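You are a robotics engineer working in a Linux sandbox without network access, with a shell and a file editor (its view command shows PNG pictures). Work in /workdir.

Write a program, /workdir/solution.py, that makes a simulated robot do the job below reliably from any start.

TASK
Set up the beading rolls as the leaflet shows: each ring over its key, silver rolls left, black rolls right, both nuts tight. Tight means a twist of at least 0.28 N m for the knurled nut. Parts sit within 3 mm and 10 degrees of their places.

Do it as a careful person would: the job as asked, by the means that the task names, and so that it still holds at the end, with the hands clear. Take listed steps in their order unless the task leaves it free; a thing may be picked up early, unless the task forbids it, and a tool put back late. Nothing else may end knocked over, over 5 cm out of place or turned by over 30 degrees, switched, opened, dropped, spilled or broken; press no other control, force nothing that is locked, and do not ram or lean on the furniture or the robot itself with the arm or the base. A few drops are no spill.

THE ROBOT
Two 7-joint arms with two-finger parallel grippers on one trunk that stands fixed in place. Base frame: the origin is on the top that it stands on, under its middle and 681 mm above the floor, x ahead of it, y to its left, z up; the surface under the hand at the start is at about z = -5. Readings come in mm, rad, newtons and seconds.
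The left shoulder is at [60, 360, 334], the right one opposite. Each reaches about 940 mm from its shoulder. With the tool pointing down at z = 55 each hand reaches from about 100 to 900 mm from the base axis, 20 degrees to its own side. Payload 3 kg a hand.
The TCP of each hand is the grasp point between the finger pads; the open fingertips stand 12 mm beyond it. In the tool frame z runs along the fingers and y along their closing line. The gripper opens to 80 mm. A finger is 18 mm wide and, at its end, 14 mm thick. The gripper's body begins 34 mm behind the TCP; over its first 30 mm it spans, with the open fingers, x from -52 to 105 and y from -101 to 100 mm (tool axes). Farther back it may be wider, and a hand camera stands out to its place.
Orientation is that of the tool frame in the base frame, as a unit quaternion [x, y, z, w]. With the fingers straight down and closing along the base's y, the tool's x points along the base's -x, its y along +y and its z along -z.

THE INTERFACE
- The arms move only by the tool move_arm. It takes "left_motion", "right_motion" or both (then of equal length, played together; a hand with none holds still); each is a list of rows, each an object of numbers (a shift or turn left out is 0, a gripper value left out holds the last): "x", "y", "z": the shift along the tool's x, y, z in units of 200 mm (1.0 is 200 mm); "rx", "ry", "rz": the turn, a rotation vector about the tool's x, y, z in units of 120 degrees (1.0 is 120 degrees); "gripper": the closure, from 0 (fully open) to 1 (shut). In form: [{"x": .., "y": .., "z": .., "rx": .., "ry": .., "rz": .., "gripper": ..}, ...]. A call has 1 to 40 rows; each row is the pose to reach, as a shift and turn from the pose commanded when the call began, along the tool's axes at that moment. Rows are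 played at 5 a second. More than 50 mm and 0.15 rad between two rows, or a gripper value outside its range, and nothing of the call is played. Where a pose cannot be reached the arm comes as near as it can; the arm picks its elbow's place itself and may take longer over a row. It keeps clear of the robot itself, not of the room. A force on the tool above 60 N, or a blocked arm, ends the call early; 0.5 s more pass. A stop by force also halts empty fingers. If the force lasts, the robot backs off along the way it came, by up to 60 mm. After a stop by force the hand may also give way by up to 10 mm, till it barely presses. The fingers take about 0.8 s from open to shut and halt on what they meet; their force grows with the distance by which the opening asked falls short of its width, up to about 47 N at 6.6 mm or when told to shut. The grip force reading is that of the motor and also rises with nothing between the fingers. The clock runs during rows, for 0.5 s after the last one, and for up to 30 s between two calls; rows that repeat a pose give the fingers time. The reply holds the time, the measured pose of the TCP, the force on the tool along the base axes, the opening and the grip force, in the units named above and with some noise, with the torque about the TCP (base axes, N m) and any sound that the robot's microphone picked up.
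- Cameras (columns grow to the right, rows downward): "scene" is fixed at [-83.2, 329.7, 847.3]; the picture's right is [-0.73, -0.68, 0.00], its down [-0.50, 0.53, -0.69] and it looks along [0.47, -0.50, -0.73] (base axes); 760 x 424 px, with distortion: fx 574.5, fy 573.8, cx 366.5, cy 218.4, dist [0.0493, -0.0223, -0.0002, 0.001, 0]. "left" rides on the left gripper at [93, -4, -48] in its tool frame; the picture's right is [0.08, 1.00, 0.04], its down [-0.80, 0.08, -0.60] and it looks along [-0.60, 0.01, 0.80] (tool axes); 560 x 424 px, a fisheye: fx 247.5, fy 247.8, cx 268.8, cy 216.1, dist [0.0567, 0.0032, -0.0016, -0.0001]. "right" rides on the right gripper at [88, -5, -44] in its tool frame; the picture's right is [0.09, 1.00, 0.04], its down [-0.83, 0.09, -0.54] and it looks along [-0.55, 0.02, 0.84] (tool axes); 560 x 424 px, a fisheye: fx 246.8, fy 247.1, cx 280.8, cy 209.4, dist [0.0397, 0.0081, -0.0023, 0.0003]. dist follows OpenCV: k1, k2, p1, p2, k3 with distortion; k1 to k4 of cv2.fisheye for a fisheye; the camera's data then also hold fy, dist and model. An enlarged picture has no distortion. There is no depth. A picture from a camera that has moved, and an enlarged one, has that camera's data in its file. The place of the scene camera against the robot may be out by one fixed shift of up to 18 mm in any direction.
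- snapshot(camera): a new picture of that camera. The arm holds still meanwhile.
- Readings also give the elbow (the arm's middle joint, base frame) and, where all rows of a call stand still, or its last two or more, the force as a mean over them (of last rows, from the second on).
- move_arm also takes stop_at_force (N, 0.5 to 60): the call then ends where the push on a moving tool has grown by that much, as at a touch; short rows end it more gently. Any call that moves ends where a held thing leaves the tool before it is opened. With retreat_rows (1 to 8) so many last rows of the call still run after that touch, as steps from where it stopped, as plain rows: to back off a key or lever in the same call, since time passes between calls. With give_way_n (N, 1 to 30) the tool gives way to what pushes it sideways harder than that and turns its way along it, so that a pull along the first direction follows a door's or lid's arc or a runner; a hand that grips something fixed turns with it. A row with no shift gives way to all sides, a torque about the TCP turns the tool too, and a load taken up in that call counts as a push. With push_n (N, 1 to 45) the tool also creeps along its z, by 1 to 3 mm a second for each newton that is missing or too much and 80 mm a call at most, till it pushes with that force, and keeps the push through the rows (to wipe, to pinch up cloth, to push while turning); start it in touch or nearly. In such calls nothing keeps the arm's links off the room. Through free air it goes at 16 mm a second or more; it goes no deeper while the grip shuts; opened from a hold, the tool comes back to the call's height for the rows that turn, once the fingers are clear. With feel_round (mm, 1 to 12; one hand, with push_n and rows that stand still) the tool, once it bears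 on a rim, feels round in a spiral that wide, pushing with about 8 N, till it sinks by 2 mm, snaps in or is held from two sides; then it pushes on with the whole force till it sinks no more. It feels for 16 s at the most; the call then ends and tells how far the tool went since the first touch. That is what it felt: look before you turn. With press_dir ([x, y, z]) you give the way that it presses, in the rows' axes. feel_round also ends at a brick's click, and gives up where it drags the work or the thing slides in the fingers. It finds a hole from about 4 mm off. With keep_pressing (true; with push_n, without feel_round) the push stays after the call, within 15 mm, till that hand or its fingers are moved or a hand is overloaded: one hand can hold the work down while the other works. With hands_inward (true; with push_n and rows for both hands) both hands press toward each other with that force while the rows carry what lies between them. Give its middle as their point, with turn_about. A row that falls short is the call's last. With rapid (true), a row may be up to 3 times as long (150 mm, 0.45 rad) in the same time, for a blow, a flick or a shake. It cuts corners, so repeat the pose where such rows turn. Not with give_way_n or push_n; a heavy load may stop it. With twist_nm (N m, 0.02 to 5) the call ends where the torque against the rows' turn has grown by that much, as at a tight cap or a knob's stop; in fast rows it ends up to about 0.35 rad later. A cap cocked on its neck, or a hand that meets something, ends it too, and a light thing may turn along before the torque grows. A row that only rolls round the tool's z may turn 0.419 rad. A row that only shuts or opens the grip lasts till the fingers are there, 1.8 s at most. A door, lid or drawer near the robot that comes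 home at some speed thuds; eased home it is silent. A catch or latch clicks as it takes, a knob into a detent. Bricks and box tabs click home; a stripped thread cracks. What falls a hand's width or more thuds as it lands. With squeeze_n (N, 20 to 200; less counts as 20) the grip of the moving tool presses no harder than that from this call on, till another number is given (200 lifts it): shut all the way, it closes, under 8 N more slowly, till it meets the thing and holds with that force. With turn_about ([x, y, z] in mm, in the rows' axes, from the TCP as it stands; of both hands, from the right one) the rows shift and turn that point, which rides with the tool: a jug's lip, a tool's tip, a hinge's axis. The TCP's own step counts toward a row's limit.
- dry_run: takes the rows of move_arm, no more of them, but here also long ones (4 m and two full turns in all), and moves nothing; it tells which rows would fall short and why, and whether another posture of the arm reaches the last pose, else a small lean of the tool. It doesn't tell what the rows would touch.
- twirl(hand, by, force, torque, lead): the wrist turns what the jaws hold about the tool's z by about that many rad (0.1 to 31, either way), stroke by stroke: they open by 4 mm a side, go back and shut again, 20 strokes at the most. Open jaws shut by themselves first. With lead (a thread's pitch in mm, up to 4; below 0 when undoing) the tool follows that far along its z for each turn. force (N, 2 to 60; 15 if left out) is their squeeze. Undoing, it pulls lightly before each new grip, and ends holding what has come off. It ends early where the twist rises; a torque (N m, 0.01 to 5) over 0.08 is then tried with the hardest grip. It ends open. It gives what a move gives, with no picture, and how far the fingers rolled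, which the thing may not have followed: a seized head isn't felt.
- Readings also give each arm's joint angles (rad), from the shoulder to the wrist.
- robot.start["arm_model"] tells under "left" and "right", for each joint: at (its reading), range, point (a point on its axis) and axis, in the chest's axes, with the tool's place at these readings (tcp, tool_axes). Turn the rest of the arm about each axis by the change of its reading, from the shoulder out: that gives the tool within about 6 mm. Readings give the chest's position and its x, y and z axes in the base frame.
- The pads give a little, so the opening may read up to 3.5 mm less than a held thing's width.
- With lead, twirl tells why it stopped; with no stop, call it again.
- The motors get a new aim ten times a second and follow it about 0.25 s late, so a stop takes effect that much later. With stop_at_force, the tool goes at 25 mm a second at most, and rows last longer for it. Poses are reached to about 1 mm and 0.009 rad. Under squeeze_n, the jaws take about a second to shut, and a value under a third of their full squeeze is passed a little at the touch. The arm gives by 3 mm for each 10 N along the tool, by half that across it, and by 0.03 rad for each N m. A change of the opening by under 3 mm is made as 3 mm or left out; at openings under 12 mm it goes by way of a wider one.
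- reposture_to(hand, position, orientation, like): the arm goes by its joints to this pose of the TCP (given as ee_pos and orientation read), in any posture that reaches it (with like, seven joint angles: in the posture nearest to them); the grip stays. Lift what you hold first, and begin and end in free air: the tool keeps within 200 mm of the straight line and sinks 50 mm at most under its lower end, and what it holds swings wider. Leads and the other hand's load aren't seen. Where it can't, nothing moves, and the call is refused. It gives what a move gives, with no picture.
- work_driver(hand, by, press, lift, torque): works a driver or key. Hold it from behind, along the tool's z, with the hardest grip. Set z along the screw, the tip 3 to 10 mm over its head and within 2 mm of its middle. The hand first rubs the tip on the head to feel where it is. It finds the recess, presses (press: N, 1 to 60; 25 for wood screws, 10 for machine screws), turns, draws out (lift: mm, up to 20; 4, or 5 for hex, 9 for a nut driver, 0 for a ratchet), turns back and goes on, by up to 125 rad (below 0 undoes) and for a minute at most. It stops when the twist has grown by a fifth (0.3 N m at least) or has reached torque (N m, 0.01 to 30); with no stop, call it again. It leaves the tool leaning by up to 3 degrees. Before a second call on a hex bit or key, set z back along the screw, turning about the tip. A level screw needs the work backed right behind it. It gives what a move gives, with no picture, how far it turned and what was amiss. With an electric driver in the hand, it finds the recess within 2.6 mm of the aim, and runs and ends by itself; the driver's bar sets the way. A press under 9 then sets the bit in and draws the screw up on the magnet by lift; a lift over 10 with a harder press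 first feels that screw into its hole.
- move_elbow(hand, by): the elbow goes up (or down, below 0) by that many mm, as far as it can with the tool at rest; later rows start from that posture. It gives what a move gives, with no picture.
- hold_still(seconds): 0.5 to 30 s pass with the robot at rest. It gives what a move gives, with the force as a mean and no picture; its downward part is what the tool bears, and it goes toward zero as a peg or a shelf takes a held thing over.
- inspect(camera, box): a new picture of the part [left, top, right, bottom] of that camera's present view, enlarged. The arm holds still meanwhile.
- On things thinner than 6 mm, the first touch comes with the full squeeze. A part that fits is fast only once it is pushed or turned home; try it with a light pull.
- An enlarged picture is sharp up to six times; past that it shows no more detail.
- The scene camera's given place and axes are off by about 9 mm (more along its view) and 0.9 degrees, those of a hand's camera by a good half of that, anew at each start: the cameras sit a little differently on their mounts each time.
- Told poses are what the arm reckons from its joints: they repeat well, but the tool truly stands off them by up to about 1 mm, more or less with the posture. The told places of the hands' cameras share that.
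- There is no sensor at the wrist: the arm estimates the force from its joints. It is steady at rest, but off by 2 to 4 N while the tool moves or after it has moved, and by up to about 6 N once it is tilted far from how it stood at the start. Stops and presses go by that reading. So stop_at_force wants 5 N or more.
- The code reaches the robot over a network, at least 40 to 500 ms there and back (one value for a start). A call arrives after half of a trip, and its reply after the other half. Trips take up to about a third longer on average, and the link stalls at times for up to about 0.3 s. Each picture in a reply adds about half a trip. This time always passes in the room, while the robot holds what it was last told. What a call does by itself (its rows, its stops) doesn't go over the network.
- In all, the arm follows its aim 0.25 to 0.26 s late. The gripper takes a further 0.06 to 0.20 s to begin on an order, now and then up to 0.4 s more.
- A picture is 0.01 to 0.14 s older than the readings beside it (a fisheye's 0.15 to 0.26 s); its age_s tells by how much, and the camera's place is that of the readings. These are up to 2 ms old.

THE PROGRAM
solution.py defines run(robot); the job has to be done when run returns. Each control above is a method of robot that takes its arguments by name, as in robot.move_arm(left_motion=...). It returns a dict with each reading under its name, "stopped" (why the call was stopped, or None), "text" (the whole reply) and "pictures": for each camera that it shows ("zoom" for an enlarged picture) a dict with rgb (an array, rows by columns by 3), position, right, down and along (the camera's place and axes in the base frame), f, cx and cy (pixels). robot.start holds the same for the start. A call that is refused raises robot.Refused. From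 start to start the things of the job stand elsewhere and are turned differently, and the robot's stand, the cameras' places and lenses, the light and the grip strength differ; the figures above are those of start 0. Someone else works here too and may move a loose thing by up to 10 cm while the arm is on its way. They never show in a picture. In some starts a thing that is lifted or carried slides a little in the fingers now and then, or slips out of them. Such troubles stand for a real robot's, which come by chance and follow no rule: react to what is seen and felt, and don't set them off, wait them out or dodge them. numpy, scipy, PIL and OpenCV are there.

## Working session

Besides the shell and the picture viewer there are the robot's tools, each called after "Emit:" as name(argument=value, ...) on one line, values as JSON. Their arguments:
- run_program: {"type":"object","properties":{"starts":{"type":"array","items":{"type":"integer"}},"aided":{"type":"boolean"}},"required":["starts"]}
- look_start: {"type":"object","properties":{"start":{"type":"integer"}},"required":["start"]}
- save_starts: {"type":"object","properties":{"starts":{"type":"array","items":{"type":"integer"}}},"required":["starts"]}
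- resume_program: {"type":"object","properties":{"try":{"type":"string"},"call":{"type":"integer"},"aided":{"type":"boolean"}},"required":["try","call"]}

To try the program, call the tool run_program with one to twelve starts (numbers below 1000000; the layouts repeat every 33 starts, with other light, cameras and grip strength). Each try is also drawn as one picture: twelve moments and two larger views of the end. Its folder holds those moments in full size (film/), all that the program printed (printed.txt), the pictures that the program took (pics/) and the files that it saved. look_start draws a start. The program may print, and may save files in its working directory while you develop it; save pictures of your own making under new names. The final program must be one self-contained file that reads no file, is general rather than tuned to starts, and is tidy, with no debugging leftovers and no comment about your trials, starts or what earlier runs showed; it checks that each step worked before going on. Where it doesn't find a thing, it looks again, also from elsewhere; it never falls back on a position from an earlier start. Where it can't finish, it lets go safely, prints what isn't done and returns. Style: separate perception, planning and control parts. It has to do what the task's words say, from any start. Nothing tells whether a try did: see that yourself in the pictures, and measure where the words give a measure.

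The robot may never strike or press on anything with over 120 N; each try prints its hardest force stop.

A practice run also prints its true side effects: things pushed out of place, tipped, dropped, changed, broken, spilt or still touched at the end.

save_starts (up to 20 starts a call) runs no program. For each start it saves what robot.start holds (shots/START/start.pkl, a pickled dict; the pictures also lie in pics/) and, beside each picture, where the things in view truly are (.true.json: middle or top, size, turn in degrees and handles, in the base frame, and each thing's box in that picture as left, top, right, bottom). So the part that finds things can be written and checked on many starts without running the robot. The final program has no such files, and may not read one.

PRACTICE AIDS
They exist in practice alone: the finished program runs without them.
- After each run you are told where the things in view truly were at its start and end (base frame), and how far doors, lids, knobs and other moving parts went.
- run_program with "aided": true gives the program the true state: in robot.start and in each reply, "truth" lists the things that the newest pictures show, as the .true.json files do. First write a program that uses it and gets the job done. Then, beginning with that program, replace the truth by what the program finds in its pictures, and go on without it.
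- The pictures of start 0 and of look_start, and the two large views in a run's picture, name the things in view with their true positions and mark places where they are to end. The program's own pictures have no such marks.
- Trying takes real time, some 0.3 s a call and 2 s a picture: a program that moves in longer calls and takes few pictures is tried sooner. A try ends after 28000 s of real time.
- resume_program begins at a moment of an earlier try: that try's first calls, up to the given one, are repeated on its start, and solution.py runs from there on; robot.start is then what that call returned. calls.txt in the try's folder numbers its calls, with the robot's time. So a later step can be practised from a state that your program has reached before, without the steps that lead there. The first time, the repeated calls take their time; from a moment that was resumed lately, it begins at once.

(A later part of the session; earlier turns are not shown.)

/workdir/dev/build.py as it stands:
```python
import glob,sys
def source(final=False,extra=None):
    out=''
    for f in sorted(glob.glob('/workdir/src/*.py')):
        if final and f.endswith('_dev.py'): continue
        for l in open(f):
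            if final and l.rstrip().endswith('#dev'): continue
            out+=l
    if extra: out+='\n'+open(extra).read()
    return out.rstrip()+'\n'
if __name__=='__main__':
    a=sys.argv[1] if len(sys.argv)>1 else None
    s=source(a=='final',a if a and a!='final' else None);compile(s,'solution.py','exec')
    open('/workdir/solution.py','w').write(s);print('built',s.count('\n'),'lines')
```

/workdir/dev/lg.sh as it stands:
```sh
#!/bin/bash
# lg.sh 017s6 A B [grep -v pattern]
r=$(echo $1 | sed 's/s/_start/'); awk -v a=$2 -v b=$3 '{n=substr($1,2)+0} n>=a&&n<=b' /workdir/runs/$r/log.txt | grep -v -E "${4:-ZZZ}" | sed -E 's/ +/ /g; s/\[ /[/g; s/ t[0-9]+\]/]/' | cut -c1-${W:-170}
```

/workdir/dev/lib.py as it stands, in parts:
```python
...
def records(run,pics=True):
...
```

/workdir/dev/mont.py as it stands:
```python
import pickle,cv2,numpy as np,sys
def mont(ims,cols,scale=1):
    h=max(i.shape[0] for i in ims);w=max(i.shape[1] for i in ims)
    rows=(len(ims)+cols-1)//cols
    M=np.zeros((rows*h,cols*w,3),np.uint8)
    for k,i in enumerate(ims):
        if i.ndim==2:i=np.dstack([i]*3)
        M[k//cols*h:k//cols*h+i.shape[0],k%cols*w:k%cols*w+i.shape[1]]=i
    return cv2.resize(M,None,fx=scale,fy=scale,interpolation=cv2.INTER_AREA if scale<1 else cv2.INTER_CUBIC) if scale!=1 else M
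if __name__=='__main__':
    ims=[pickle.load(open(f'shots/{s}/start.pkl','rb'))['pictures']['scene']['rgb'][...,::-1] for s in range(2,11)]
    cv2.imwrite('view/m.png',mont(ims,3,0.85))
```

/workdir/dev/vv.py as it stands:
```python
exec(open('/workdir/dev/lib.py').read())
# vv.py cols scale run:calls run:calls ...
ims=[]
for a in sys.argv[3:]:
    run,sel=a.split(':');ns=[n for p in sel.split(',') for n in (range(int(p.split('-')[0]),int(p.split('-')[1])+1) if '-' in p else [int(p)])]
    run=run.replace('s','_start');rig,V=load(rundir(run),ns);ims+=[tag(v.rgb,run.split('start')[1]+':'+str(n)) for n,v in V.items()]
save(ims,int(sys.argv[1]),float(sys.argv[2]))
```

```bash
cd /workdir && W=330 dev/lg.sh 030s51 88 124 | tail -40; cat src/95_dev.py | head -60
```

```text
[94] stock brass bush [441.79 86.87 16.32] 51.8 0.89 (0.89, -1.0, 1.24, 5, 1.0) True
[94] stock long spacer [148.22 -28.99 26.49] 166.73 0.85 (0.85, -0.8, 1.6, 5, 1.0) True
[94] stock short spacer [453.07 -233.91 16.32] -138.17 0.81 (0.82, -1.8, 1.37, 5, 1.0) True
[94] stock triple ridged roll [224.63 -160.01 26.49] -87.5 0.73 (0.74, -1.2, 1.55, 5, 0.97) True
[94] stock long spacer [432.72 -20.64 26.49] 86.08 0.71 (0.72, -2.0, 1.02, 5, 1.0) True
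[94] stock triple grooved roll [187.08 -353.25 26.49] 89.17 0.69 (0.71, 1.6, 0.43, 5, 0.95) True
[94] stock steady bridge [570.3 -373.39 16.32] 137.06 0.68 (0.68, -1.2, 0.78, 5, 1.0) True
[94] stock knurled nut [305.81 -327.1 18.36] 0.0 0.68 (0.68, -1.2, 0.57, 5, 1.0) True
[94] stock triple ridged roll [180.23 31.78 26.49] 133.62 0.65 (0.68, 2.2, 1.73, 5, 0.93) True
[94] stock triple grooved roll [325.23 -218.73 26.49] -90.8 0.62 (0.63, -2.0, 0.48, 5, 0.98) True
[94] stock short spacer [559.16 445.59 16.32] -92.4 0.54 (0.55, -2.4, 2.11, 5, 1.0) False
[94] stock long spacer [415.92 441.71 26.49] -84.0 0.48 (0.49, -2.2, 1.69, 5, 1.0) False
[94] stock short spacer [295.85 526.54 16.32] -88.44 0.44 (0.46, -3.5, 2.01, 5, 1.0) False
[94] survey done 25 [335.67 -62.37 21.41] 1.11 1.02 cpu 24.8
[94] === SEAT left long spacer cpu 30.83
[94] approach left [148.22 -28.99 23.49] cost 2.1 [-0.13 0.56 1.29 2.64 -1.07 0.62 -0.59]
[96] way right 8 [[368, -58, 271], [368, -58, 272], [379, -90, 374], [387, -117, 440]] off 0.03 [0.14 -0.42 0.37 2.17 0.23 1.52 0.44]
[97] hop right 1 0.01 [0. -0.6 0. 1.6 0. 1.7 0. ]
[99] hop left 2 0.02 [-0.81 0.96 2.37 2.32 -0.6 1.61 -0.88]
[101] way left 11 [[197, 15, 440], [172, -7, 440], [148, -29, 126], [148, -29, 93]] off 0.01 [-0.13 0.57 1.29 2.63 -1.07 0.64 -0.58]
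[104] measure long spacer [0.04 0.01 0.01] dz 0.01 dyaw -0.25 q 0.91
[106] grasp -0.82
[107] approach left [349.73 -23.28 138.83] cost 0.1 [0.64 -0.04 0.28 2.43 0.02 0.75 -1.61]
[109] way left 12 [[148, -29, 93], [158, -29, 110], [323, -24, 226], [350, -23, 222]] off 0.01 [-0.67 0.66 1.64 2.37 -0.81 1.01 -1.02]
[111] held [0.39 -0.19 -0.49] [-0.21 -0.14 -0.07] q 0.8
[113] slide [-0.13 -0.05 -0.38] [2. -1.8 -0.2]
[114] move_arm {'stopped': 'stopped in row 11 (left hand): the held thing left the tool', 'heard': 'thud'}
[115] move_arm {'stopped': 'stopped in row 4 (left hand): the force on the tool passed its limit at 96 N (the readings are from after the stop)'}
[117] SEATED left long spacer [0.36 0.21 0.91] q 0.69
[117] === SEAT right long spacer cpu 33.22
[117] approach left [432.72 -20.64 23.49] cost 2.96 [-0.16 0.62 0.92 2.23 -0.82 0.68 -1.86]
[119] move_arm {'stopped': 'stopped in row 2 (left hand): the force on the tool passed its limit at 70 N (the readings are from after the stop)'}
[119] WAY FAILED left stopped in row 2 (left hand): the force on the tool passed its limit at 70 N (the readings are from after the stop); the commanded pose is now the measured one (np.float64(99.09199434363265), np.float64(0.6486412006348525))
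[121] move_arm {'stopped': 'stopped in row 2 (left hand): the force on the tool passed its limit at 75 N (the readings are from after the stop)'}
[121] WAY FAILED left stopped in row 2 (left hand): the force on the tool passed its limit at 75 N (the readings are from after the stop); the commanded pose is now the measured one (np.float64(292.4378164048738), np.float64(0.00263707166340269))
[121] NOTE step clear
[122] move_arm {'stopped': 'stopped in row 1 (left hand): the force on the tool changed by as much as was asked'}
[124] move_arm {'stopped': 'stopped in row 2 (left hand): the force on the tool passed its limit at 94 N (the readings are from after the stop)'}
[124] WAY FAILED left stopped in row 2 (left hand): the force on the tool passed its limit at 94 N (the readings are from after the stop); the commanded pose is now the measured one (np.float64(292.2235745798677), np.float64(0.0028492587259109606))
[124] NOTE step clear
import gzip as _gz, pickle as _pk, time as _time, traceback as _tb
np.set_printoptions(precision=2, suppress=True, linewidth=200)
_LOG = None
_REC = None
def log(*a):
    global _LOG
    if _REC is None:
        if globals().get('VERBOSE'): print(*a)
        return
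    if _LOG is None: _LOG = open('log.txt', 'w')
    print(f'[{_REC.n} t{_REC.t:.0f}]', *[round(float(x), 2) if isinstance(x, (float, np.floating)) else x for x in a], file=_LOG, flush=True)
class Recorder:
    def __init__(s, robot):
        global _REC
        s._r = robot; s.start = robot.start; s.Refused = robot.Refused; s.n = 0; s.t = 0; s.truth = robot.start.get('truth')
        s.f = open('rec.pkl', 'wb'); s.dump('start', {}, robot.start); _REC = s
    def dump(s, name, kw, r):
        r = dict(r); r['pictures'] = {c: {k: (v if k != 'rgb' else cv2.imencode('.png', v)[1]) for k, v in p.items()} for c, p in r.get('pictures', {}).items()}
        _pk.dump((s.n, name, kw, r), s.f); s.f.flush()
    def __getattr__(s, name):
        def f(**kw):
            s.n += 1
            try: r = getattr(s._r, name)(**kw)
            except s.Refused as e:
                log('REFUSED', name, e); s.dump(name, kw, {'refused': str(e)}); raise
            s.t = r.get('t', s.t); s.truth = r.get('truth', s.truth); s.dump(name, kw, r)
            extra = {k: v for k, v in r.items() if not k.startswith(('left_', 'right_', 'chest', 'head', 'left joints', 'right joints')) and k not in ('t', 'text', 'pictures', 'truth', 'stops so far') and not k.startswith(('stopped ', 'hardest press')) and v}
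            if extra.get('stopped'): extra['stopped'] = extra['stopped'].split('; the commanded')[0]
            if extra and name != 'inspect': log('   ', name, extra)
            return r
        return f
def after_survey(job, views):
    F = job.scout.fixture; log('survey done', len(views), F.pose.p, F.scale, F.stretch, 'cpu', _time.process_time())
    _pk.dump((F.pose.p, F.pose.R, F.scale, F.stretch, {h: (c.correction.p, c.correction.R) for h, c in job.rig.cameras.items()}), open('cal.pkl', 'wb'))
def checkpoint(job):
    log('=== SEAT', job.open_seats[0].name, 'cpu', _time.process_time())
    if _REC is None: return
    F = job.scout.fixture; r = job.room; P = lambda L: [(p.kind.name, p.pose.p, p.pose.R, p.measured) for p in L]
    _pk.dump(dict(F=(F.pose.p, F.pose.R, F.scale, F.stretch), cams={h: (c.correction.p, c.correction.R, c.told_mount.p, c.told_mount.R, vars(c.lens)) for h, c in job.rig.cameras.items()}, arms={h: vars(a) for h, a in job.rig.arms.items()},
        pal=vars(job.scout.palette), unseen=np.packbits(r.unseen), sights={k: ((a * 250).astype(np.uint8), b) for k, (a, b) in r.sights.items()}, exc=r.excused_below, walls=r.walls, loose=P(r.loose), mounted=P(r.mounted), left=len(job.open_seats)), _gz.open(f'state{_REC.n}.gz', 'wb', 4))
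def restore(job, S):
    F = job.scout.fixture = Fixture(Pose(*S['F'][:2]), *S['F'][2:]); r = job.room; K = {k.name: k.sized(F) for k in KINDS}; P = lambda L: [Part(K[n], Pose(p, R), 1, m) for n, p, R, m in L]
    for h, c in job.rig.cameras.items(): c.correction = Pose(*S['cams'][h][:2]); c.told_mount = Pose(*S['cams'][h][2:4]); c.doubt = 1.5
    job.scout.palette = Palette.__new__(Palette); vars(job.scout.palette).update(S['pal']); r.add_fixture(F)
    r.unseen = np.unpackbits(S['unseen'])[:r.unseen.size].reshape(r.unseen.shape) > 0; r.sights = {k: (a.astype(np.float32) / 250, b) for k, (a, b) in S['sights'].items()}; r.excused_below = S['exc']; r.walls = S['walls']; r.loose = P(S['loose']); r.mounted = P(S['mounted']); r.update()
    for h in HANDS: job.mover.planner.resting[h] = job.mover.planner.body_balls(h, PARKED)
    job.fitter = Fitter(job.mover, job.grips, F); job.open_seats = leaflet_seats(F)[-S['left']:]
if 'run' in globals():
    _run = run
    def run(robot):
        t = _time.time(); _run(Recorder(robot)); log('real', _time.time() - t, 'cpu', _time.process_time())
```

View /workdir/runs/030_start51/film.png

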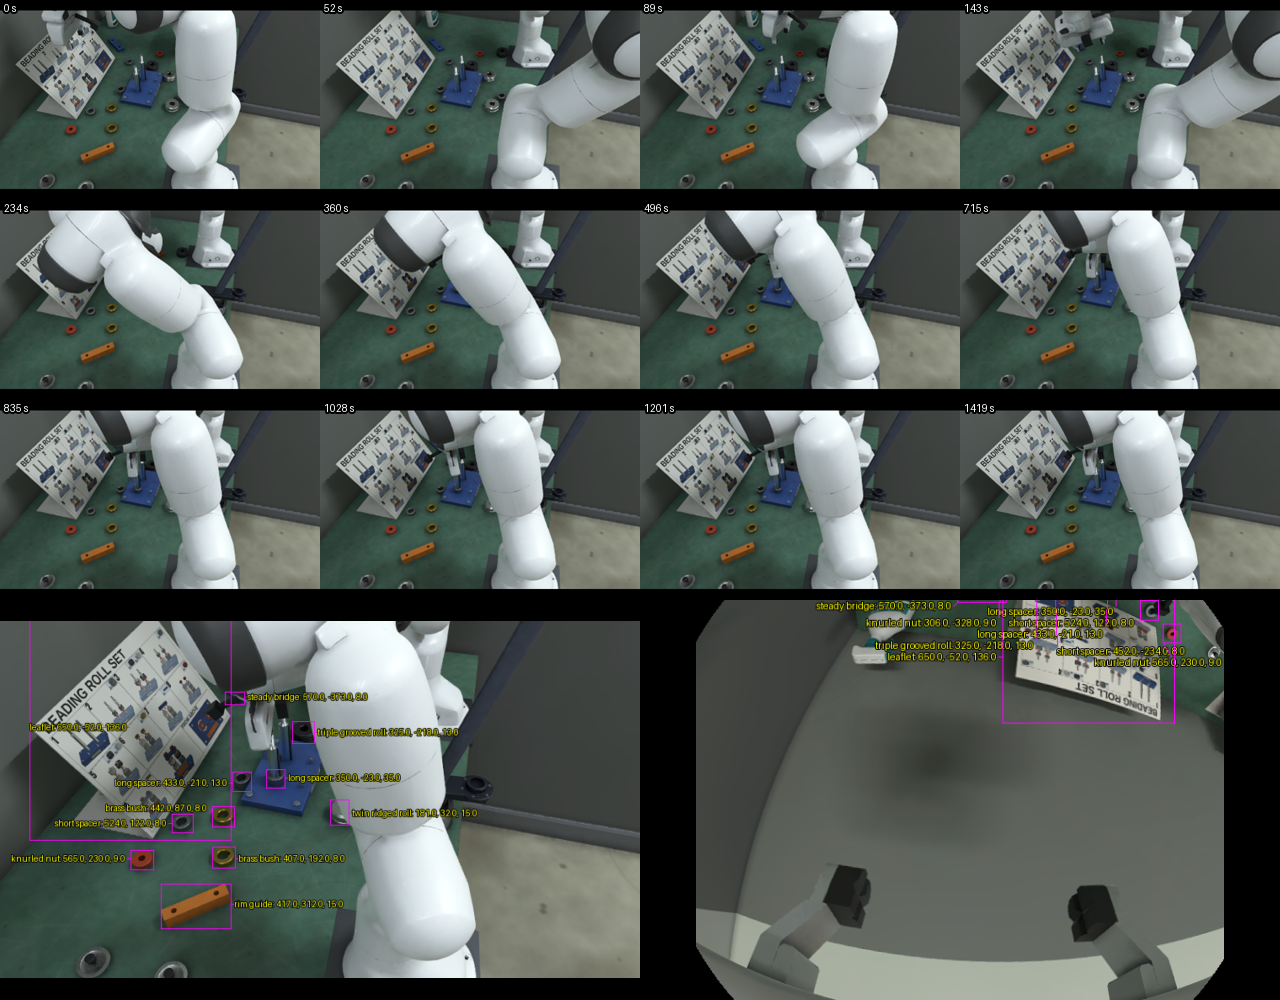

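```bash
cd /workdir && sed -n 1,200p dev/lib.py | grep -n "^def " ; python3 - <<'EOF'
import sys; sys.path.insert(0,'dev')
from lib import *
for n,name,kw,r in records('030_start51'):
    if 112<=n<=116 and 'left_ee_pos' in r: print(n,name,r['left_ee_pos'],r['left_gripper_width'],r['left_finger_force'],r['left_ft_force'])
    if n>116: break
EOF
echo; W=200 dev/lg.sh 030s32 278 356 ' way | hop |approach' | head -60
```

```text
7:def records(run,pics=True):
17:def load(run,pics=True):
26:def truth(s):
32:def save(ims,cols=3,scale=1,name='m'):
34:def tag(im,t):
36:def dots(im,px,c=(255,0,0),r=1):
40:def calibrated(run):
49:def roommap(room,T=(),z=3):
58:def rundir(run): return run if os.path.isdir(str(run)) else sorted(glob.glob(f'/workdir/runs/{run}'+('' if 'start' in run else '*')))[-1]
59:def world(run):
70:def calls(run,a,b):
75:def job_at(run,n=None):
85:def resumed_views(run,base,ns):
112 move_arm [349.4, -23.4, 195.6] 39.2 60.5 [2.8, -0.7, -1.4]
113 move_arm [349.4, -23.7, 185.4] 39.2 60.1 [2.0, -1.8, -0.2]
114 move_arm [349.6, -23.1, 147.6] 12.7 59.7 [2.5, -1.2, 2.1]
115 move_arm [349.6, -23.1, 147.6] 12.7 60.1 [2.7, -1.8, -1.4]
116 hold_still [349.6, -23.1, 147.6] 12.7 59.0 [2.8, -2.3, -1.1]

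[280] held [1.16 -0.01 -0.25] [-0.02 0.23 -0.38] q 0.74
[282] slide [0.62 -0.05 -0.43] [0.4 -1.6 -1.7]
[283] slide [-0.08 -0.95 -0.45] [-1.2 -3.6 0.5]
[287] SEATED left twin ridged roll [-0.09 -0.84 3.39] q 0.35
[287] NOTE take back
[290] grasp -0.48
[291] TROUBLE Trouble('it did not go home')
[295] held [-8.69 -0.11 12.09] [-0.26 -0.26 0.19] q 0.66
[297] slide [0.73 -0.57 0.03] [-0.9 0.3 -1.8]
[298] slide [0.33 -0.97 -0.05] [-2.1 -4.1 1.5]
[302] SEATED left twin ridged roll [-0.08 -0.7 3.34] q 0.35
[302] NOTE take back
[305] grasp -0.48
[306] TROUBLE Trouble('it did not go home')
[310] held [0.78 0.01 0.64] [0.26 -0.05 -0.2 ] q 0.68
[312] slide [0.1 -0.08 0.15] [0. -2.2 0.5]
[313] slide [0.2 -1.08 0.35] [-1. -4.8 -0.7]
[317] SEATED left twin ridged roll [-0.54 -1.62 4.01] q 0.31
[317] NOTE take back
[320] grasp -0.48
[321] TROUBLE Trouble('it did not go home')
[325] held [0.96 -0. 0.8 ] [0.6 -0.11 -0.49] q 0.68
[327] slide [0.01 0.26 0.36] [0.4 -1.3 1.2]
[328] slide [0.21 -0.84 0.25] [-1.2 -5. 1.2]
[332] SEATED left twin ridged roll [-0.02 -1.31 3.68] q 0.35
[332] NOTE take back
[335] grasp -0.48
[336] TROUBLE Trouble('it did not go home')
[340] held [1.38 -0.02 1.27] [-0.01 -0.38 -0.53] q 0.67
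[342] slide [0.35 -0.49 -0.08] [0.1 -1.1 1.8]
[343] slide [0.05 -0.89 0.15] [-1.7 -3. 0.1]
[347] SEATED left twin ridged roll [-0.05 -1.18 3.66] q 0.34
[347] NOTE take back
[350] grasp -0.48
[351] move_arm {'stopped': 'stopped in row 3 (right hand): the held thing left the tool'}
[351] TROUBLE Slipped('the part slipped out of the fingers')
[353] move_arm {'stopped': 'stopped in row 2 (right hand): the force on the tool passed its limit at 66 N (the readings are from after the stop)'}
[353] WAY FAILED right stopped in row 2 (right hand): the force on the tool passed its limit at 66 N (the readings are from after the stop); the commanded pose is now the measured one (np.float64(220.
[355] move_arm {'stopped': 'stopped in row 3 (right hand): the force on the tool passed its limit at 71 N (the readings are from after the stop)'}
[355] WAY FAILED right stopped in row 3 (right hand): the force on the tool passed its limit at 71 N (the readings are from after the stop); the commanded pose is now the measured one (np.float64(314.
[355] NOTE step clear
[356] move_arm {'stopped': 'stopped in row 1 (right hand): the force on the tool changed by as much as was asked'}
```

```bash
cd /workdir && W=200 dev/lg.sh 030s41 236 400 ' way | hop |approach|WAY FAILED|step clear' | head -50; echo; W=200 dev/lg.sh 030s23 280 310 ' way | hop |approach'
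```

```text
[238] measure twin ridged roll [-1.7 -0.09 0.53] dz 0.53 dyaw 3.15 q 0.76
[240] grasp 0.87
[243] move_arm {'stopped': 'stopped in row 1 (right hand): the held thing left the tool'}
[243] TROUBLE Slipped('the part slipped out of the fingers')
[263] fit twin ridged roll False [162.02 -647.49 13.08] [0. 0. 1.] 0.88 0.83
[263] fit twin ridged roll False [161.52 -647.49 13.08] [0. 0. 1.] 0.88 0.82
[263] fit twin ridged roll True [162.37 -649.49 13.58] [-0.02 -0.16 0.99] 0.76 0.62
[263] fit twin ridged roll False [162.87 -641.96 26.36] [-1. 0. 0.] 0.31 0.26
[263] fit twin ridged roll False [162.2 -655.43 26.36] [-1. 0. 0.] 0.31 0.26
[263] fit twin ridged roll False [163. -642.42 26.36] [-1. 0. 0.] 0.31 0.26
[263] fit twin ridged roll False [163.46 -654.49 26.36] [-1. 0. 0.] 0.3 0.25
[263] fit twin ridged roll False [167.07 -640.08 26.36] [-1. 0. 0.] 0.33 0.27
[263] fit twin ridged roll False [162.78 -656.43 26.36] [-1. 0. 0.] 0.3 0.25
[263] fit twin ridged roll False [165.99 -643.69 26.36] [-1. 0. 0.] 0.3 0.25
[263] fit twin ridged roll False [166.92 -644.22 26.36] [-1. 0. 0.] 0.3 0.25
[263] fit twin ridged roll False [156.78 -652.19 26.36] [-1. 0. 0.] 0.31 0.26
[263] fit twin ridged roll False [168.37 -645.87 26.36] [-1. 0. 0.] 0.31 0.26
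[263] fit twin ridged roll False [164.98 -653.53 26.36] [-1. 0. 0.] 0.29 0.23
[263] fit twin ridged roll False [168.81 -646.1 26.36] [-1. 0. 0.] 0.3 0.25
[263] fit twin ridged roll False [157.59 -652.3 26.36] [-1. 0. 0.] 0.3 0.24
[263] fit twin ridged roll False [157.57 -652. 26.36] [-1. 0. 0.] 0.29 0.24
[263] fit twin ridged roll True [161.92 -647.3 13.36] [-0.93 -0.06 0.37] 0.53 0.42
[263] fit twin ridged roll True [162.47 -650.55 13.36] [-0.99 0.09 -0.05] 0.48 0.38
[263] fit twin ridged roll True [161.54 -648.52 11.86] [-0.96 0.1 0.28] 0.53 0.43
[263] NOTE examined twin ridged roll [162.21 -647.36 13.08] 4 False 0.83
[268] measure twin ridged roll [-0.46 -0.66 0.18] dz 0.18 dyaw 2.41 q 0.77
[270] grasp 0.87
[276] held [0.35 0.25 -0.59] [-0.49 0.75 -0.14] q 0.78
[278] slide [0.4 -0.2 0.26] [2.8 2.1 -0.6]
[279] slide [-0.5 -0.2 0.44] [-2.3 0.7 0.2]
[283] SEATED left twin ridged roll [-0.31 -0.65 3.43] q 0.39
[283] NOTE take back
[286] grasp -0.23
[287] TROUBLE Trouble('it did not go home')
[291] held [-7.26 0.21 11. ] [2.28 3.16 1.69] q 0.56
[293] slide [-0.46 -0.2 -0.08] [1.9 3.1 -1.9]
[294] move_arm {'stopped': 'stopped in row 13 (right hand): the force on the tool changed by as much as was asked'}
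[294] slide [-0.06 -0.7 23.94] [2.8 2. -1. ]
[295] move_arm {'stopped': 'stopped in row 3 (right hand): it sank and bears again, or is held from two sides', 'the right tool went since the first touch': [-1.6, 0.1, -23.2]}
[295] NOTE felt [-1.76 -0.7 -2.36] [0.1 1.1 0.9]
[299] SEATED left twin ridged roll [-0.34 -0.52 3.53] q 0.39
[299] NOTE take back
[302] grasp -0.03
[303] TROUBLE Trouble('it did not go home')
[307] held [-2.32 -0.42 1.65] [-2.72 -0.19 -0.91] q 0.75
[309] slide [0.27 0.04 0.29] [1.4 3.2 -1.3]
[310] move_arm {'stopped': 'stopped in row 11 (right hand): the force on the tool changed by as much as was asked'}
[310] slide [0.07 0.94 35.04] [2.2 4.1 -0.2]
[311] move_arm {'stopped': 'stopped in row 3 (right hand): it sank and bears again, or is held from two sides', 'the right tool went since the first touch': [-1.0, 0.1, -0.2]}
[311] NOTE felt [-0.93 0.64 -2.66] [2. 3.9 -1.8]

[284] held [0. 0.37 0.3 ] [-0.16 -0.07 -0.1 ] q 0.74
[286] slide [-0.5 0.11 -0.78] [-0.9 0.1 -2.1]
[287] slide [-0.4 -0.09 0.06] [-1.3 -0.5 -1.8]
[291] SEATED right twin grooved roll [-0.4 -1.1 1.03] q 0.32
[291] NOTE take back
[294] grasp -0.93
[295] TROUBLE Trouble('it did not go home')
[299] held [0.95 0.03 11.48] [-0.12 -0.84 -0.24] q 0.75
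[301] slide [-0.06 -0.02 0.06] [-2. 1.2 -2.1]
[302] slide [-0.36 -0.02 -0.24] [-0.1 1.6 -2. ]
[306] SEATED right twin grooved roll [-0.57 -0.76 1.18] q 0.33
[306] NOTE take back
[309] grasp -1.13
[310] TROUBLE Trouble('it did not go home')
```

```bash
cd /workdir && cat src/28_closeup.py; cat dev/se.py; grep -h SEATED runs/0{23,25,29,30}_*/log.txt | sed -E 's/^\[[^]]*\] SEATED (left |right )?//; s/\[ */[/; s/ +/ /g' | python3 -c "
import sys,re,collections,numpy as np
D=collections.defaultdict(list)
for l in sys.stdin:
    m=re.match(r'(.*) \[(.*)\] q (.*)',l); v=[float(x) for x in m[2].split()]; D[m[1]].append((v[2],float(m[3])))
for k,a in D.items():
    a=np.array(a); print(k,len(a),'dz',np.percentile(a[:,0],[0,10,50,90,100]).round(1),'q',np.percentile(a[:,1],[0,10,25,50,100]).round(2))
"
```

```text
# ======================================================================================
# Perception: close-ups of a part on the bench, in the hand and in its seat
# ======================================================================================

CLEAR_FIT = 0.3  # a close fit with less quality than this has not found the part


class CloseUp:
    """A near view, with its edges at three widths, in which parts are fitted to a fraction of a millimetre."""

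    def __init__(self, view, point):
        self.view = view
        self.sharpness = view.pixels_per_mm(point)
        self.coarse, self.medium, self.fine = ([Edges(view, max(width * self.sharpness, least))]
                                               for width, least in ((0.5, 1.5), (0.25, 1.0), (0.17, 1.0)))
        self.reaches = np.maximum(np.array([0.7, 0.45, 0.3]) * self.sharpness, 2)
        ahead = unit(point - view.pose.p)
        across = unit(np.cross(view.pose.R[:, 1], ahead))
        self.sight_axes = np.array([across, np.cross(ahead, across), ahead]).T

    def outline(self, kind, pose, count=36):
        return np.concatenate([kind.face_outline(count), kind.chamfer_outline(pose.local(self.view.pose.p), count // 4)])

    def refine(self, kind, pose, doubt, axes=np.eye(3)):
        pose, (borne,) = fit_pose(self.outline(kind, pose, 72), pose, self.fine, np.array(doubt), self.reaches, axes)
        rim, bore = np.nan_to_num(borne[:144], nan=CLEAR_FIT).reshape(2, -1).mean(1)
        return Part(kind, pose, float(np.sqrt(rim * bore)))

    @staticmethod
    def best_of(parts):
        return max(itertools.islice(parts, 4), key=lambda part: part.quality)

    def with_keyway(self, part):
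        """The part turned to its keyway, if it has one."""
        if part.kind.keyway:
            notch = part.kind.keyway_outline(24)
            pose, clearness = turn_to_keyway(part.kind, part.pose, self.fine)
            pose = search_outline(notch, pose, self.fine, offsets(rz=about(8, 0.5) * DEG), pose.R)
            part.pose, _ = fit_pose(notch, pose, self.fine, np.array([0, 0, 0, 0, 0, 0.05]), self.reaches[-1:], pose.R)
            part.quality *= 0.4 + 0.6 * ramp(clearness, 0.05, 0.25)
            part.info = clearness #dev
        return part

    def standing(self, kind, guess, reach):
        """The part that stands upright within `reach` of a pose."""
        def polish(pose):
            changes = offsets(x=about(1.05, 0.35), y=about(1.05, 0.35), z=about(4, 2))
            pose = search_outline(outline, pose, self.medium, changes, self.sight_axes)
            if kind.is_bar:
                pose = search_outline(outline, pose, self.medium, offsets(y=about(2, 0.4), rz=about(0.06, 0.007)), pose.R)
            return self.refine(kind, pose, (3, 3, 3, 0, 0, 0.05 * kind.is_bar))

        outline = self.outline(kind, guess)
        spread = offsets(x=about(reach, 1), y=about(reach, 1), z=about(5, 5))
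        starts = likely_poses(outline, guess, self.coarse, spread, self.sight_axes)
        return self.with_keyway(self.best_of(map(polish, starts)))

    def held(self, kind, grip):
        """The part in the fingers, which may have slid and swung between them since it had this grip."""
        def polish(pose):
            changes = offsets(x=about(1, 0.5), y=about(0.8, 0.4), z=about(0.7, 0.35), ry=about(swing, swing / 2))
            pose = search_outline(outline, pose, self.medium, changes, tool.R)
            return self.refine(kind, pose @ grip.inverse(), (3, 1, 3, 0.02, 0.1, 0.02 * kind.is_bar), tool.R)

        tool, fits, swing = self.view.tool, [], 1.2 / max(kind.radius, kind.half_length)
        outline = placed(self.outline(kind, tool @ grip.inverse()), grip.inverse())
        for slide, tilt in ((2, swing), (2.6, 0.5), (8, 0.3)):
            spread = offsets(x=about(slide, 1.3), z=about(slide, 1) + slide // 3, ry=about(tilt, swing))
            starts = likely_poses(outline[::2], tool, self.coarse, spread, tool.R)
            fits.append(self.with_keyway(self.best_of(map(polish, starts))))
            if fits[-1].quality > 1.5 * CLEAR_FIT:
                break
        return self.best_of(fits)

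    def seated(self, kind, seat_pose):
        """The part that sits on its shaft or pins, at about the height of its seat."""
        outline = self.outline(kind, seat_pose)
        spread = offsets(x=about(1.2, 0.6), y=about(1.2, 0.6), z=about(8, 0.7) + 4)
        return self.best_of(self.refine(kind, pose, (0.5, 0.5, 3, 0, 0, 0.01 * kind.is_bar))
                            for pose in likely_poses(outline, seat_pose, self.medium, spread))

    def tip_shift(self, centre, radius):
        """How far the flat tip of a shaft or pin shows beside where it was thought, if it shows clearly."""
        outline, pose = arc_outline(radius, 0, full_turn(40)), Pose(centre)
        pose = search_outline(outline, pose, self.medium, offsets(x=about(2.7, 0.3), y=about(2.7, 0.3)))
        pose, (borne,) = fit_pose(outline, pose, self.fine, np.array([1, 1, 0, 0, 0, 0]), self.reaches[1:])
        log('tip', pose.p - centre, np.nan_to_num(borne).mean()) #dev
        shift, along_view = pose.p - centre, unit(self.sight_axes[:, 2] * [1, 1, 0])
        return (shift - 0.5 * along_view * (shift @ along_view)) * (np.nan_to_num(borne).mean() > 0.65)
exec(open('/workdir/dev/lib.py').read())
import re
for run in sorted(glob.glob(f'/workdir/runs/{sys.argv[1]}*')):
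    L=re.findall(r'\[(\d+) t\d+\] SEATED ([a-z ]+) \[',open(run+'/log.txt').read())
    if not L: continue
    rig,V=load(run,{int(n) for n,_ in L});p,R,s,k,C=pickle.load(open(run+'/cal.pkl','rb'));F=Fixture(Pose(p,R),s,k)
    for h in C: rig.cameras[h].correction=Pose(*C[h]);rig.cameras[h].doubt=1.5
    S=leaflet_seats(F);N=[x.name for x in S];o=''
    for n,name in L:
        i=N.index(name);st=S[i];c=CloseUp(V[int(n)],st.pose.p);a=c.seated(st.kind,st.pose);o+=f' {i}:{a.quality*100:.0f}/{a.pose.p[2]-st.pose.p[2]:.1f}'
        if i<11: st=S[min(i+2,10) if i<10 else 11];a=c.seated(st.kind,st.pose);o+=f'({a.quality*100:.0f})'
    print(run[-8:],o)
long spacer 54 dz [0.2 0.6 1.  1.4 1.7] q [0.35 0.5  0.55 0.6  0.73]
triple ridged roll 26 dz [0.  0.2 0.6 1.1 1.3] q [0.37 0.48 0.56 0.6  0.73]
triple grooved roll 26 dz [0.1 0.2 0.6 2.9 5.9] q [0.28 0.28 0.38 0.56 0.68]
short spacer 51 dz [0.  0.3 0.7 1.2 5.9] q [0.25 0.42 0.51 0.61 0.71]
twin ridged roll 32 dz [-0.4  0.3  0.6  3.7  4. ] q [0.31 0.35 0.4  0.58 0.77]
twin grooved roll 28 dz [-0.3  0.2  0.7  2.3  6.2] q [0.18 0.31 0.33 0.39 0.71]
brass bush 46 dz [-0.2 -0.   0.3  1.8  3.2] q [0.3  0.42 0.57 0.66 0.89]
steady bridge 21 dz [-0.7 -0.5 -0.1  0.3  0.6] q [0.45 0.48 0.51 0.53 0.65]
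knurled nut 39 dz [-0.3 -0.   0.2  0.7  9.9] q [0.39 0.55 0.61 0.7  0.91]
rim guide 16 dz [-0.1  0.1  0.5  0.8  1.5] q [0.83 0.87 0.88 0.92 0.95]
```

```bash
cd /workdir && cat src/26_parts.py | sed -n 1,175p; cat src/22_image.py | sed -n 1,125p
```

```text
# ======================================================================================
# Perception: the loose parts
# ======================================================================================

@dataclass(frozen=True)
class Kind:
    """What a part looks like. Its flat top face reaches from `bore` to `face`, with a chamfer beyond both.

    Round parts have one bore; bars have two, `half_span` from their middle. A nut stands on a
    `collar`, which has these shares of its radius and its height.
    """
    name: str
    colour: str
    height: float
    radius: float
    face: float
    bore: float
    chamfer: float = 0.0
    keyway: tuple = None
    half_length: float = 0.0
    half_span: float = 0.0
    collar: tuple = None

    def sized(self, fixture):
        s = fixture.scale
        return Kind(self.name, self.colour, self.height * fixture.stretch, self.radius * s, self.face * s,
                    self.bore * s, self.chamfer * s, self.keyway and (self.keyway[0] * s, self.keyway[1] * s),
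                    self.half_length * s, self.half_span * s, self.collar)

    @property
    def is_bar(self):
        return self.half_length > 0

    @property
    def family(self):
        """Kinds that differ in their height alone share a family."""
        return self.name.split()[1]

    @property
    def from_afar(self):
        """The kind as it shows where the two edges of a chamfer blur into one."""
        return replace(self, face=self.face + 0.6 * self.chamfer, bore=self.bore - 0.7 * self.chamfer, chamfer=0.0)

    def hull(self, margin):
        """Points round the part, this far outside it."""
        if self.is_bar:
            top = np.array([(1, 1, 0), (-1, 1, 0), (-1, -1, 0), (1, -1, 0)]) * [self.half_length + margin, self.radius + margin, 0]
        else:
            top = circle(self.radius + margin, 0, full_turn(24))
        return np.concatenate([top, top - self.height * UP])

    @property
    def bodies(self):
        """The corners of the convex pieces that the part is made of."""
        if not self.collar:
            return [self.hull(0)]
        radius, height = self.collar
        return [self.hull(0) * [1, 1, 1 - height], self.hull(0) * [radius, radius, 1]]

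    def rim_outline(self, count):
        """The outer edge of the top face. A part's frame lies on that face, x toward the keyway or along the bar."""
        if not self.is_bar:
            return arc_outline(self.face, 0, full_turn(count))
        corners = np.array([(1, 1, 0), (-1, 1, 0), (-1, -1, 0), (1, -1, 0)]) * [self.half_length, self.face, 0]
        return np.concatenate([line_outline(corners[i - 1], corners[i], count // (3 if i % 2 else 6))
                               for i in range(4)])

    def bore_outline(self, count):
        if self.is_bar:
            return np.concatenate([arc_outline(self.bore, 0, full_turn(count // 2), (end * self.half_span, 0))
                                   for end in (1, -1)])
        gap = 0.4 if self.keyway else np.pi / count
        return arc_outline(self.bore, 0, np.linspace(gap, 2 * np.pi - gap, count))

    def face_outline(self, count):
        return np.concatenate([self.rim_outline(count), self.bore_outline(count)])

    def chamfer_outline(self, eye, count):
        """The lower edges of the chamfers, as far as they are turned toward `eye`."""
        angles = np.arctan2(eye[1], eye[0]) + np.linspace(-1.3, 1.3, count if self.keyway else 0)
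        return np.concatenate([arc_outline(self.face + self.chamfer, -self.chamfer, angles),
                               arc_outline(self.bore - self.chamfer, -self.chamfer, angles + np.pi)])

    def seen_outline(self, eye):
        """The edges that show from an eye anywhere round the part."""
        rim, bore, corners = self.from_afar.rim_outline(48), self.from_afar.bore_outline(24), self.bodies[0]
        down = corners[-1, 2] * UP
        near = (np.cross(rim[:, 1], UP) * (eye - rim[:, 0])).sum(1) > 0
        above, below = eye[2] > 0, eye[2] < -self.height
        bearings = np.cross(eye, unit((corners - eye) * [1, 1, 0]))[:, 2]
        sides = [line_outline(corner, corner + down, 10) for corner in corners[[bearings.argmin(), bearings.argmax()]]]
        return np.concatenate([rim[near | above], placed(rim[near | below], Pose(down)), *sides,
                               placed(bore[:len(bore) * (above | below)], Pose(-self.height * below * UP))])

    def keyway_outline(self, count):
        depth, half = self.keyway
        mouth = np.sqrt(self.bore ** 2 - half ** 2)
        corners = [(mouth, half, 0), (depth, half, 0), (depth, -half, 0), (mouth, -half, 0)]
        return np.concatenate([line_outline(a, b, count // 3, 0.2) for a, b in zip(corners, corners[1:])])


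KEYED = (11.15, 1.0, (13.3, 3.0))
LONG_SPACER = Kind("long spacer", "grey", 26, 18.0, 17.0, *KEYED)
SHORT_SPACER = Kind("short spacer", "grey", 16, 18.0, 17.0, *KEYED)
TRIPLE_RIDGED = Kind("triple ridged roll", "grey", 26, 26.0, 24.0, *KEYED)
TWIN_RIDGED = Kind("twin ridged roll", "grey", 30, 26.5, 24.0, *KEYED)
TRIPLE_GROOVED = Kind("triple grooved roll", "grey", 26, 27.5, 26.5, *KEYED)
TWIN_GROOVED = Kind("twin grooved roll", "grey", 30, 27.5, 26.5, *KEYED)
BUSH = Kind("brass bush", "brass", 16, 20.0, 19.0, *KEYED)
NUT = Kind("knurled nut", "red", 18, 18.0, 17.0, 6.9, 0.8, collar=(0.6, 0.4))
BRIDGE = Kind("steady bridge", "blue", 16, 16.0, 15.95, 6.55, half_length=57.85, half_span=36.0)
GUIDE = Kind("rim guide", "orange", 30, 11.0, 11.0, 4.5, half_length=55.0, half_span=36.0)
KINDS = (LONG_SPACER, SHORT_SPACER, TRIPLE_RIDGED, TWIN_RIDGED, TRIPLE_GROOVED, TWIN_GROOVED, BUSH, NUT, BRIDGE, GUIDE)


@dataclass(eq=False)
class Part:
    kind: Kind
    pose: Pose
    quality: float = 0.0
    measured: bool = False
    set_down: bool = False
    fallen: bool = False

    @property
    def solid(self):
        kind, pose = self.kind, self.pose
        if self.fallen:
            corners = pose.apply(kind.hull(0))
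            centre, sides, angle = cv2.minAreaRect(corners[:, :2].astype(np.float32))
            return Solid(np.array(centre), corners[:, 2].max(), 0, np.array(sides) / 2, angle * DEG)
        if kind.is_bar:
            return Solid(pose.p[:2], pose.p[2], 0, (kind.half_length, kind.radius), pose.yaw)
        return Solid(pose.p[:2], pose.p[2], kind.radius)


def offsets(**ranges):
    """All combinations of the given values of x, y, z, rx, ry and rz, as rows of six."""
    values = [np.atleast_1d(ranges.get(name, 0.0)) for name in ("x", "y", "z", "rx", "ry", "rz")]
    return np.stack(np.meshgrid(*values, indexing="ij"), -1).reshape(-1, 6)


def about(reach, step):
    return np.arange(-np.ceil(reach / step), np.ceil(reach / step) + 1) * step


def nudged(pose, change, axes):
    return Pose(pose.p + axes @ change[:3], from_rotvec(axes @ change[3:]) @ pose.R)


def nudged_outlines(outline, pose, changes, axes):
    trials = np.einsum("nij,mkj->nmki", from_rotvec(changes[:, 3:] @ axes.T) @ pose.R, outline)
    trials[:, :, 0] += (pose.p + changes[:, :3] @ axes.T)[:, None]
    return trials


def mean_support(edges, outlines):
    view = edges.view
    return (edges.support(outlines) * view.sample(open_pixels(view), view.project(outlines[:, :, 0]))).mean(1)


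def likely_poses(outline, pose, edge_sets, changes, axes=np.eye(3)):
    """Out of the poses nudged by `changes` along `axes`, distinct ones that lay an outline on edges, best first."""
    trials, view = nudged_outlines(outline, pose, changes, axes), edge_sets[-1].view
    scores = sum(mean_support(edges, trials) for edges in edge_sets)
    pixels = view.project(trials[:, :, 0])
    while scores.max() >= 0:
        best = scores.argmax()
        yield nudged(pose, changes[best], axes)
        scores[np.linalg.norm(pixels - pixels[best], axis=-1).mean(1) < 1.5 * view.pixels_per_mm(pose.p)] = -1


def search_outline(*search):
    return next(likely_poses(*search))

# ======================================================================================
# Perception: colours and edges
# ======================================================================================

def chroma(rgb):
    """Colour without brightness: the logarithms of green over red and of blue over green."""
    return np.diff(np.log(np.asarray(rgb, np.float32) + 6), axis=-1)


def ramp(value, low, high):
    return np.clip((value - low) / (high - low), 0, 1)


class Palette:
    """Sorts pixels by colour, with white and the mat's green as they look in this light."""

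    def __init__(self, views):
        colours = np.concatenate([cv2.GaussianBlur(v.rgb, (0, 0), 1.5)[::4, ::4].reshape(-1, 3) for v in views])
        tones, green = chroma(colours), colours[:, 1]
        pale = (np.abs(tones) < 0.25).all(1) & (tones @ [1, -1] < 0.2) & (colours.max(1) < 245)
        self.white = np.median(tones[pale & (green >= np.percentile(green[pale], 60))], 0)
        tones = tones - self.white
        greenish = (tones[:, 0] > 0.1) & (tones @ [1, -1] > 0.18) & (np.abs(tones) < 0.7).all(1)
        self.mat = np.median(tones[greenish], 0)

    def share(self, view, colour):
        """An image that tells, from 0 to 1, how much each pixel has a colour."""
        return self.percentages(view)[colour] / np.float32(100)

    def share_at(self, view, colour, points):
        return view.sample(self.percentages(view)[colour], view.project(points)) / 100

    def mean_share(self, views, colour, points):
        """How much of a colour shows at these points, as a mean over the views that see them."""
        total, count = np.zeros(points.shape[:-1], np.float32), np.zeros(points.shape[:-1], np.float32)
        for view in views:
            pixels = view.project(points)
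            weight = view.sample(open_pixels(view), pixels)
            total += weight * view.sample(self.percentages(view)[colour], pixels) / 100
            count += weight
        return total / np.maximum(count, 1e-3)

    def percentages(self, view):
        if view.shares is None:
            rgb = cv2.GaussianBlur(view.rgb.astype(np.float32), (0, 0), 0.8)
            tone = chroma(rgb) - self.white
            cool, size = tone.sum(-1), np.linalg.norm(self.mat)
            along, across = tone @ self.mat / size ** 2, np.abs(tone @ (self.mat[::-1] * [1, -1])) / size
            blue = ramp(np.minimum(tone[..., 1], 0.6 * cool), 0.12, 0.26)
            warm, yellowness = ramp(-cool, 0.25, 0.45), tone[..., 1] / np.minimum(cool, -0.01)
            mat = ramp(along, 0.4, 0.65) * ramp(across, 0.3, 0.18) * (1 - warm) * (1 - blue)
            brass, red = warm * ramp(yellowness, 0.55, 0.68), warm * ramp(yellowness, 0.33, 0.22)
            grey = np.clip(1 - mat - blue - warm, 0, 1)
            mat_level = np.median(rgb[mat > 0.5, 1]) if (mat > 0.5).mean() > 0.02 else 80.0
            view.shares = {"mat": mat, "blue": blue, "brass": brass, "red": red, "orange": warm - brass - red,
                           "grey": grey, "lightness": rgb[..., 1] / mat_level}
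            view.shares = {name: np.clip(100 * image, 0, 255).astype(np.uint8) for name, image in view.shares.items()}
        return view.shares


def seen_in(view, points, margin=2):
    return view.lens.covers(view.project(points), margin) & ~hidden_by_fingers(view, points)


def open_pixels(view):
    """An image that is 1 where the view is not blocked by the hand's fingers."""
    if view.open is None:
        coarse = np.stack(np.meshgrid(*(np.arange(1.5, size, 4) for size in view.lens.size)), -1)
        blocked = hidden_by_fingers(view, view.pose.p + 400 * view.rays(coarse))
        view.open = cv2.resize(1 - blocked.astype(np.float32), tuple(view.lens.size.tolist()))
    return view.open


def paint_hull(image, view, corners, value, scale=1.0):
    """Fills the outline of a convex body in an image that is `scale` times as large as the view."""
    if (view.pose.local(corners)[:, 2] > 30).all():
        cv2.fillConvexPoly(image, cv2.convexHull((16 * scale * view.project(corners)).astype(np.int32)), value, shift=4)


def bench_grid(x_range, y_range, z, pitch):
    x, y = np.meshgrid(np.arange(*x_range, pitch), np.arange(*y_range, pitch), indexing="ij")
    return np.stack([x, y, np.full(x.shape, z)], -1).astype(float)


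def ring_kernel(inner, outer):
    """A filter that averages over a ring, its radii in pixels."""
    steps = np.arange(-int(outer) - 1, int(outer) + 2)
    radius = np.hypot(*np.meshgrid(steps, steps))
    kernel = np.clip(np.minimum(outer - radius, radius - inner if inner else 1) + 0.5, 0, 1)
    return (kernel / kernel.sum()).astype(np.float32)


def hidden_by_fingers(view, points):
    """Which points a finger of the camera's own hand hides."""
    eye = view.camera.mount.p
    sight = view.tool.local(points) - eye
    sight = np.where(np.abs(sight) < 1e-6, 1e-6, sight)
    hidden = np.zeros(sight.shape[:-1], bool)
    half, slack = view.opening / 2, view.camera.doubt
    for side in (-1, 1):
        for low, high in (((-9, half, -10), (9, half + 14, 12)), ((-11, half + 6, -40), (11, half + 27, -6))):
            ends = (np.array([np.subtract(low, slack), np.add(high, slack)]) * [1, side, 1] - eye)
            first, second = ends[0] / sight, ends[1] / sight
            enter, leave = np.minimum(first, second).max(-1), np.maximum(first, second).min(-1)
            hidden |= (enter < leave) & (enter < 1)
    return hidden


class Edges:
    """The edges of one view, to be compared with outlines: arrays of points and tangents, (..., 2, 3)."""

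    def __init__(self, view, blur=1.0):
        self.view = view
        shade = cv2.GaussianBlur(np.log(view.rgb.astype(np.float32) + 12), (0, 0), blur)
        self.slopes = [cv2.Sobel(shade, cv2.CV_32F, *order, scale=2000 * blur).astype(np.int16) for order in ((1, 0), (0, 1))]
        self.grain = max(float(np.median(np.linalg.norm(np.dstack(self.slopes)[::4, ::4], axis=-1))), 64.0)

    def normals(self, outline):
        pixels = self.view.project(outline[..., 0, :])
        along = unit(self.view.project(outline[..., 0, :] + 0.05 * outline[..., 1, :]) - pixels)
        return pixels, along[..., ::-1] * [1, -1]

    def strength(self, pixels, normals):
        """How strongly the colour changes along the normals, in units of the picture's grain."""
        dx, dy = (self.view.sample(slope, pixels) for slope in self.slopes)
```

```bash
cd /workdir && grep SEATED runs/030_start57/log.txt | cut -c1-100; python3 dev/vv.py 4 0.6 030s32:287 030s41:283 030s23:291 030s57:236,260,333,362,400
```

```text
[116 t170] SEATED left long spacer [ 0.27 -0.65  0.9 ] q 0.44
[154 t228] SEATED right long spacer [-0.08 -0.09  1.  ] q 0.58
[213 t332] SEATED left triple ridged roll [ 0.18 -0.3   0.69] q 0.44
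[236 t373] SEATED right triple grooved roll [0.23 0.12 3.51] q 0.28
[260 t411] SEATED left short spacer [0.11 0.35 5.52] q 0.25
[284 t450] SEATED right short spacer [-0.15  0.82  5.27] q 0.3
[311 t495] SEATED left twin ridged roll [-0.22  0.38  0.37] q 0.44
[333 t531] SEATED right twin grooved roll [-0.43  0.6   6.15] q 0.31
[362 t590] SEATED left brass bush [-0.01  0.09  3.07] q 0.3
[377 t611] SEATED left brass bush [ 0.3  -0.14  0.5 ] q 0.5
[400 t647] SEATED right brass bush [0.17 0.2  3.19] q 0.37
[415 t669] SEATED right brass bush [ 0.37 -0.24  3.13] q 0.39
[430 t690] SEATED right brass bush [ 0.48 -0.23  0.47] q 0.62
[449 t719] SEATED steady bridge [ 0.79 -0.34  0.07] q 0.65
[540 t971] SEATED left knurled nut [-0.86  1.64  9.86] q 0.39
```

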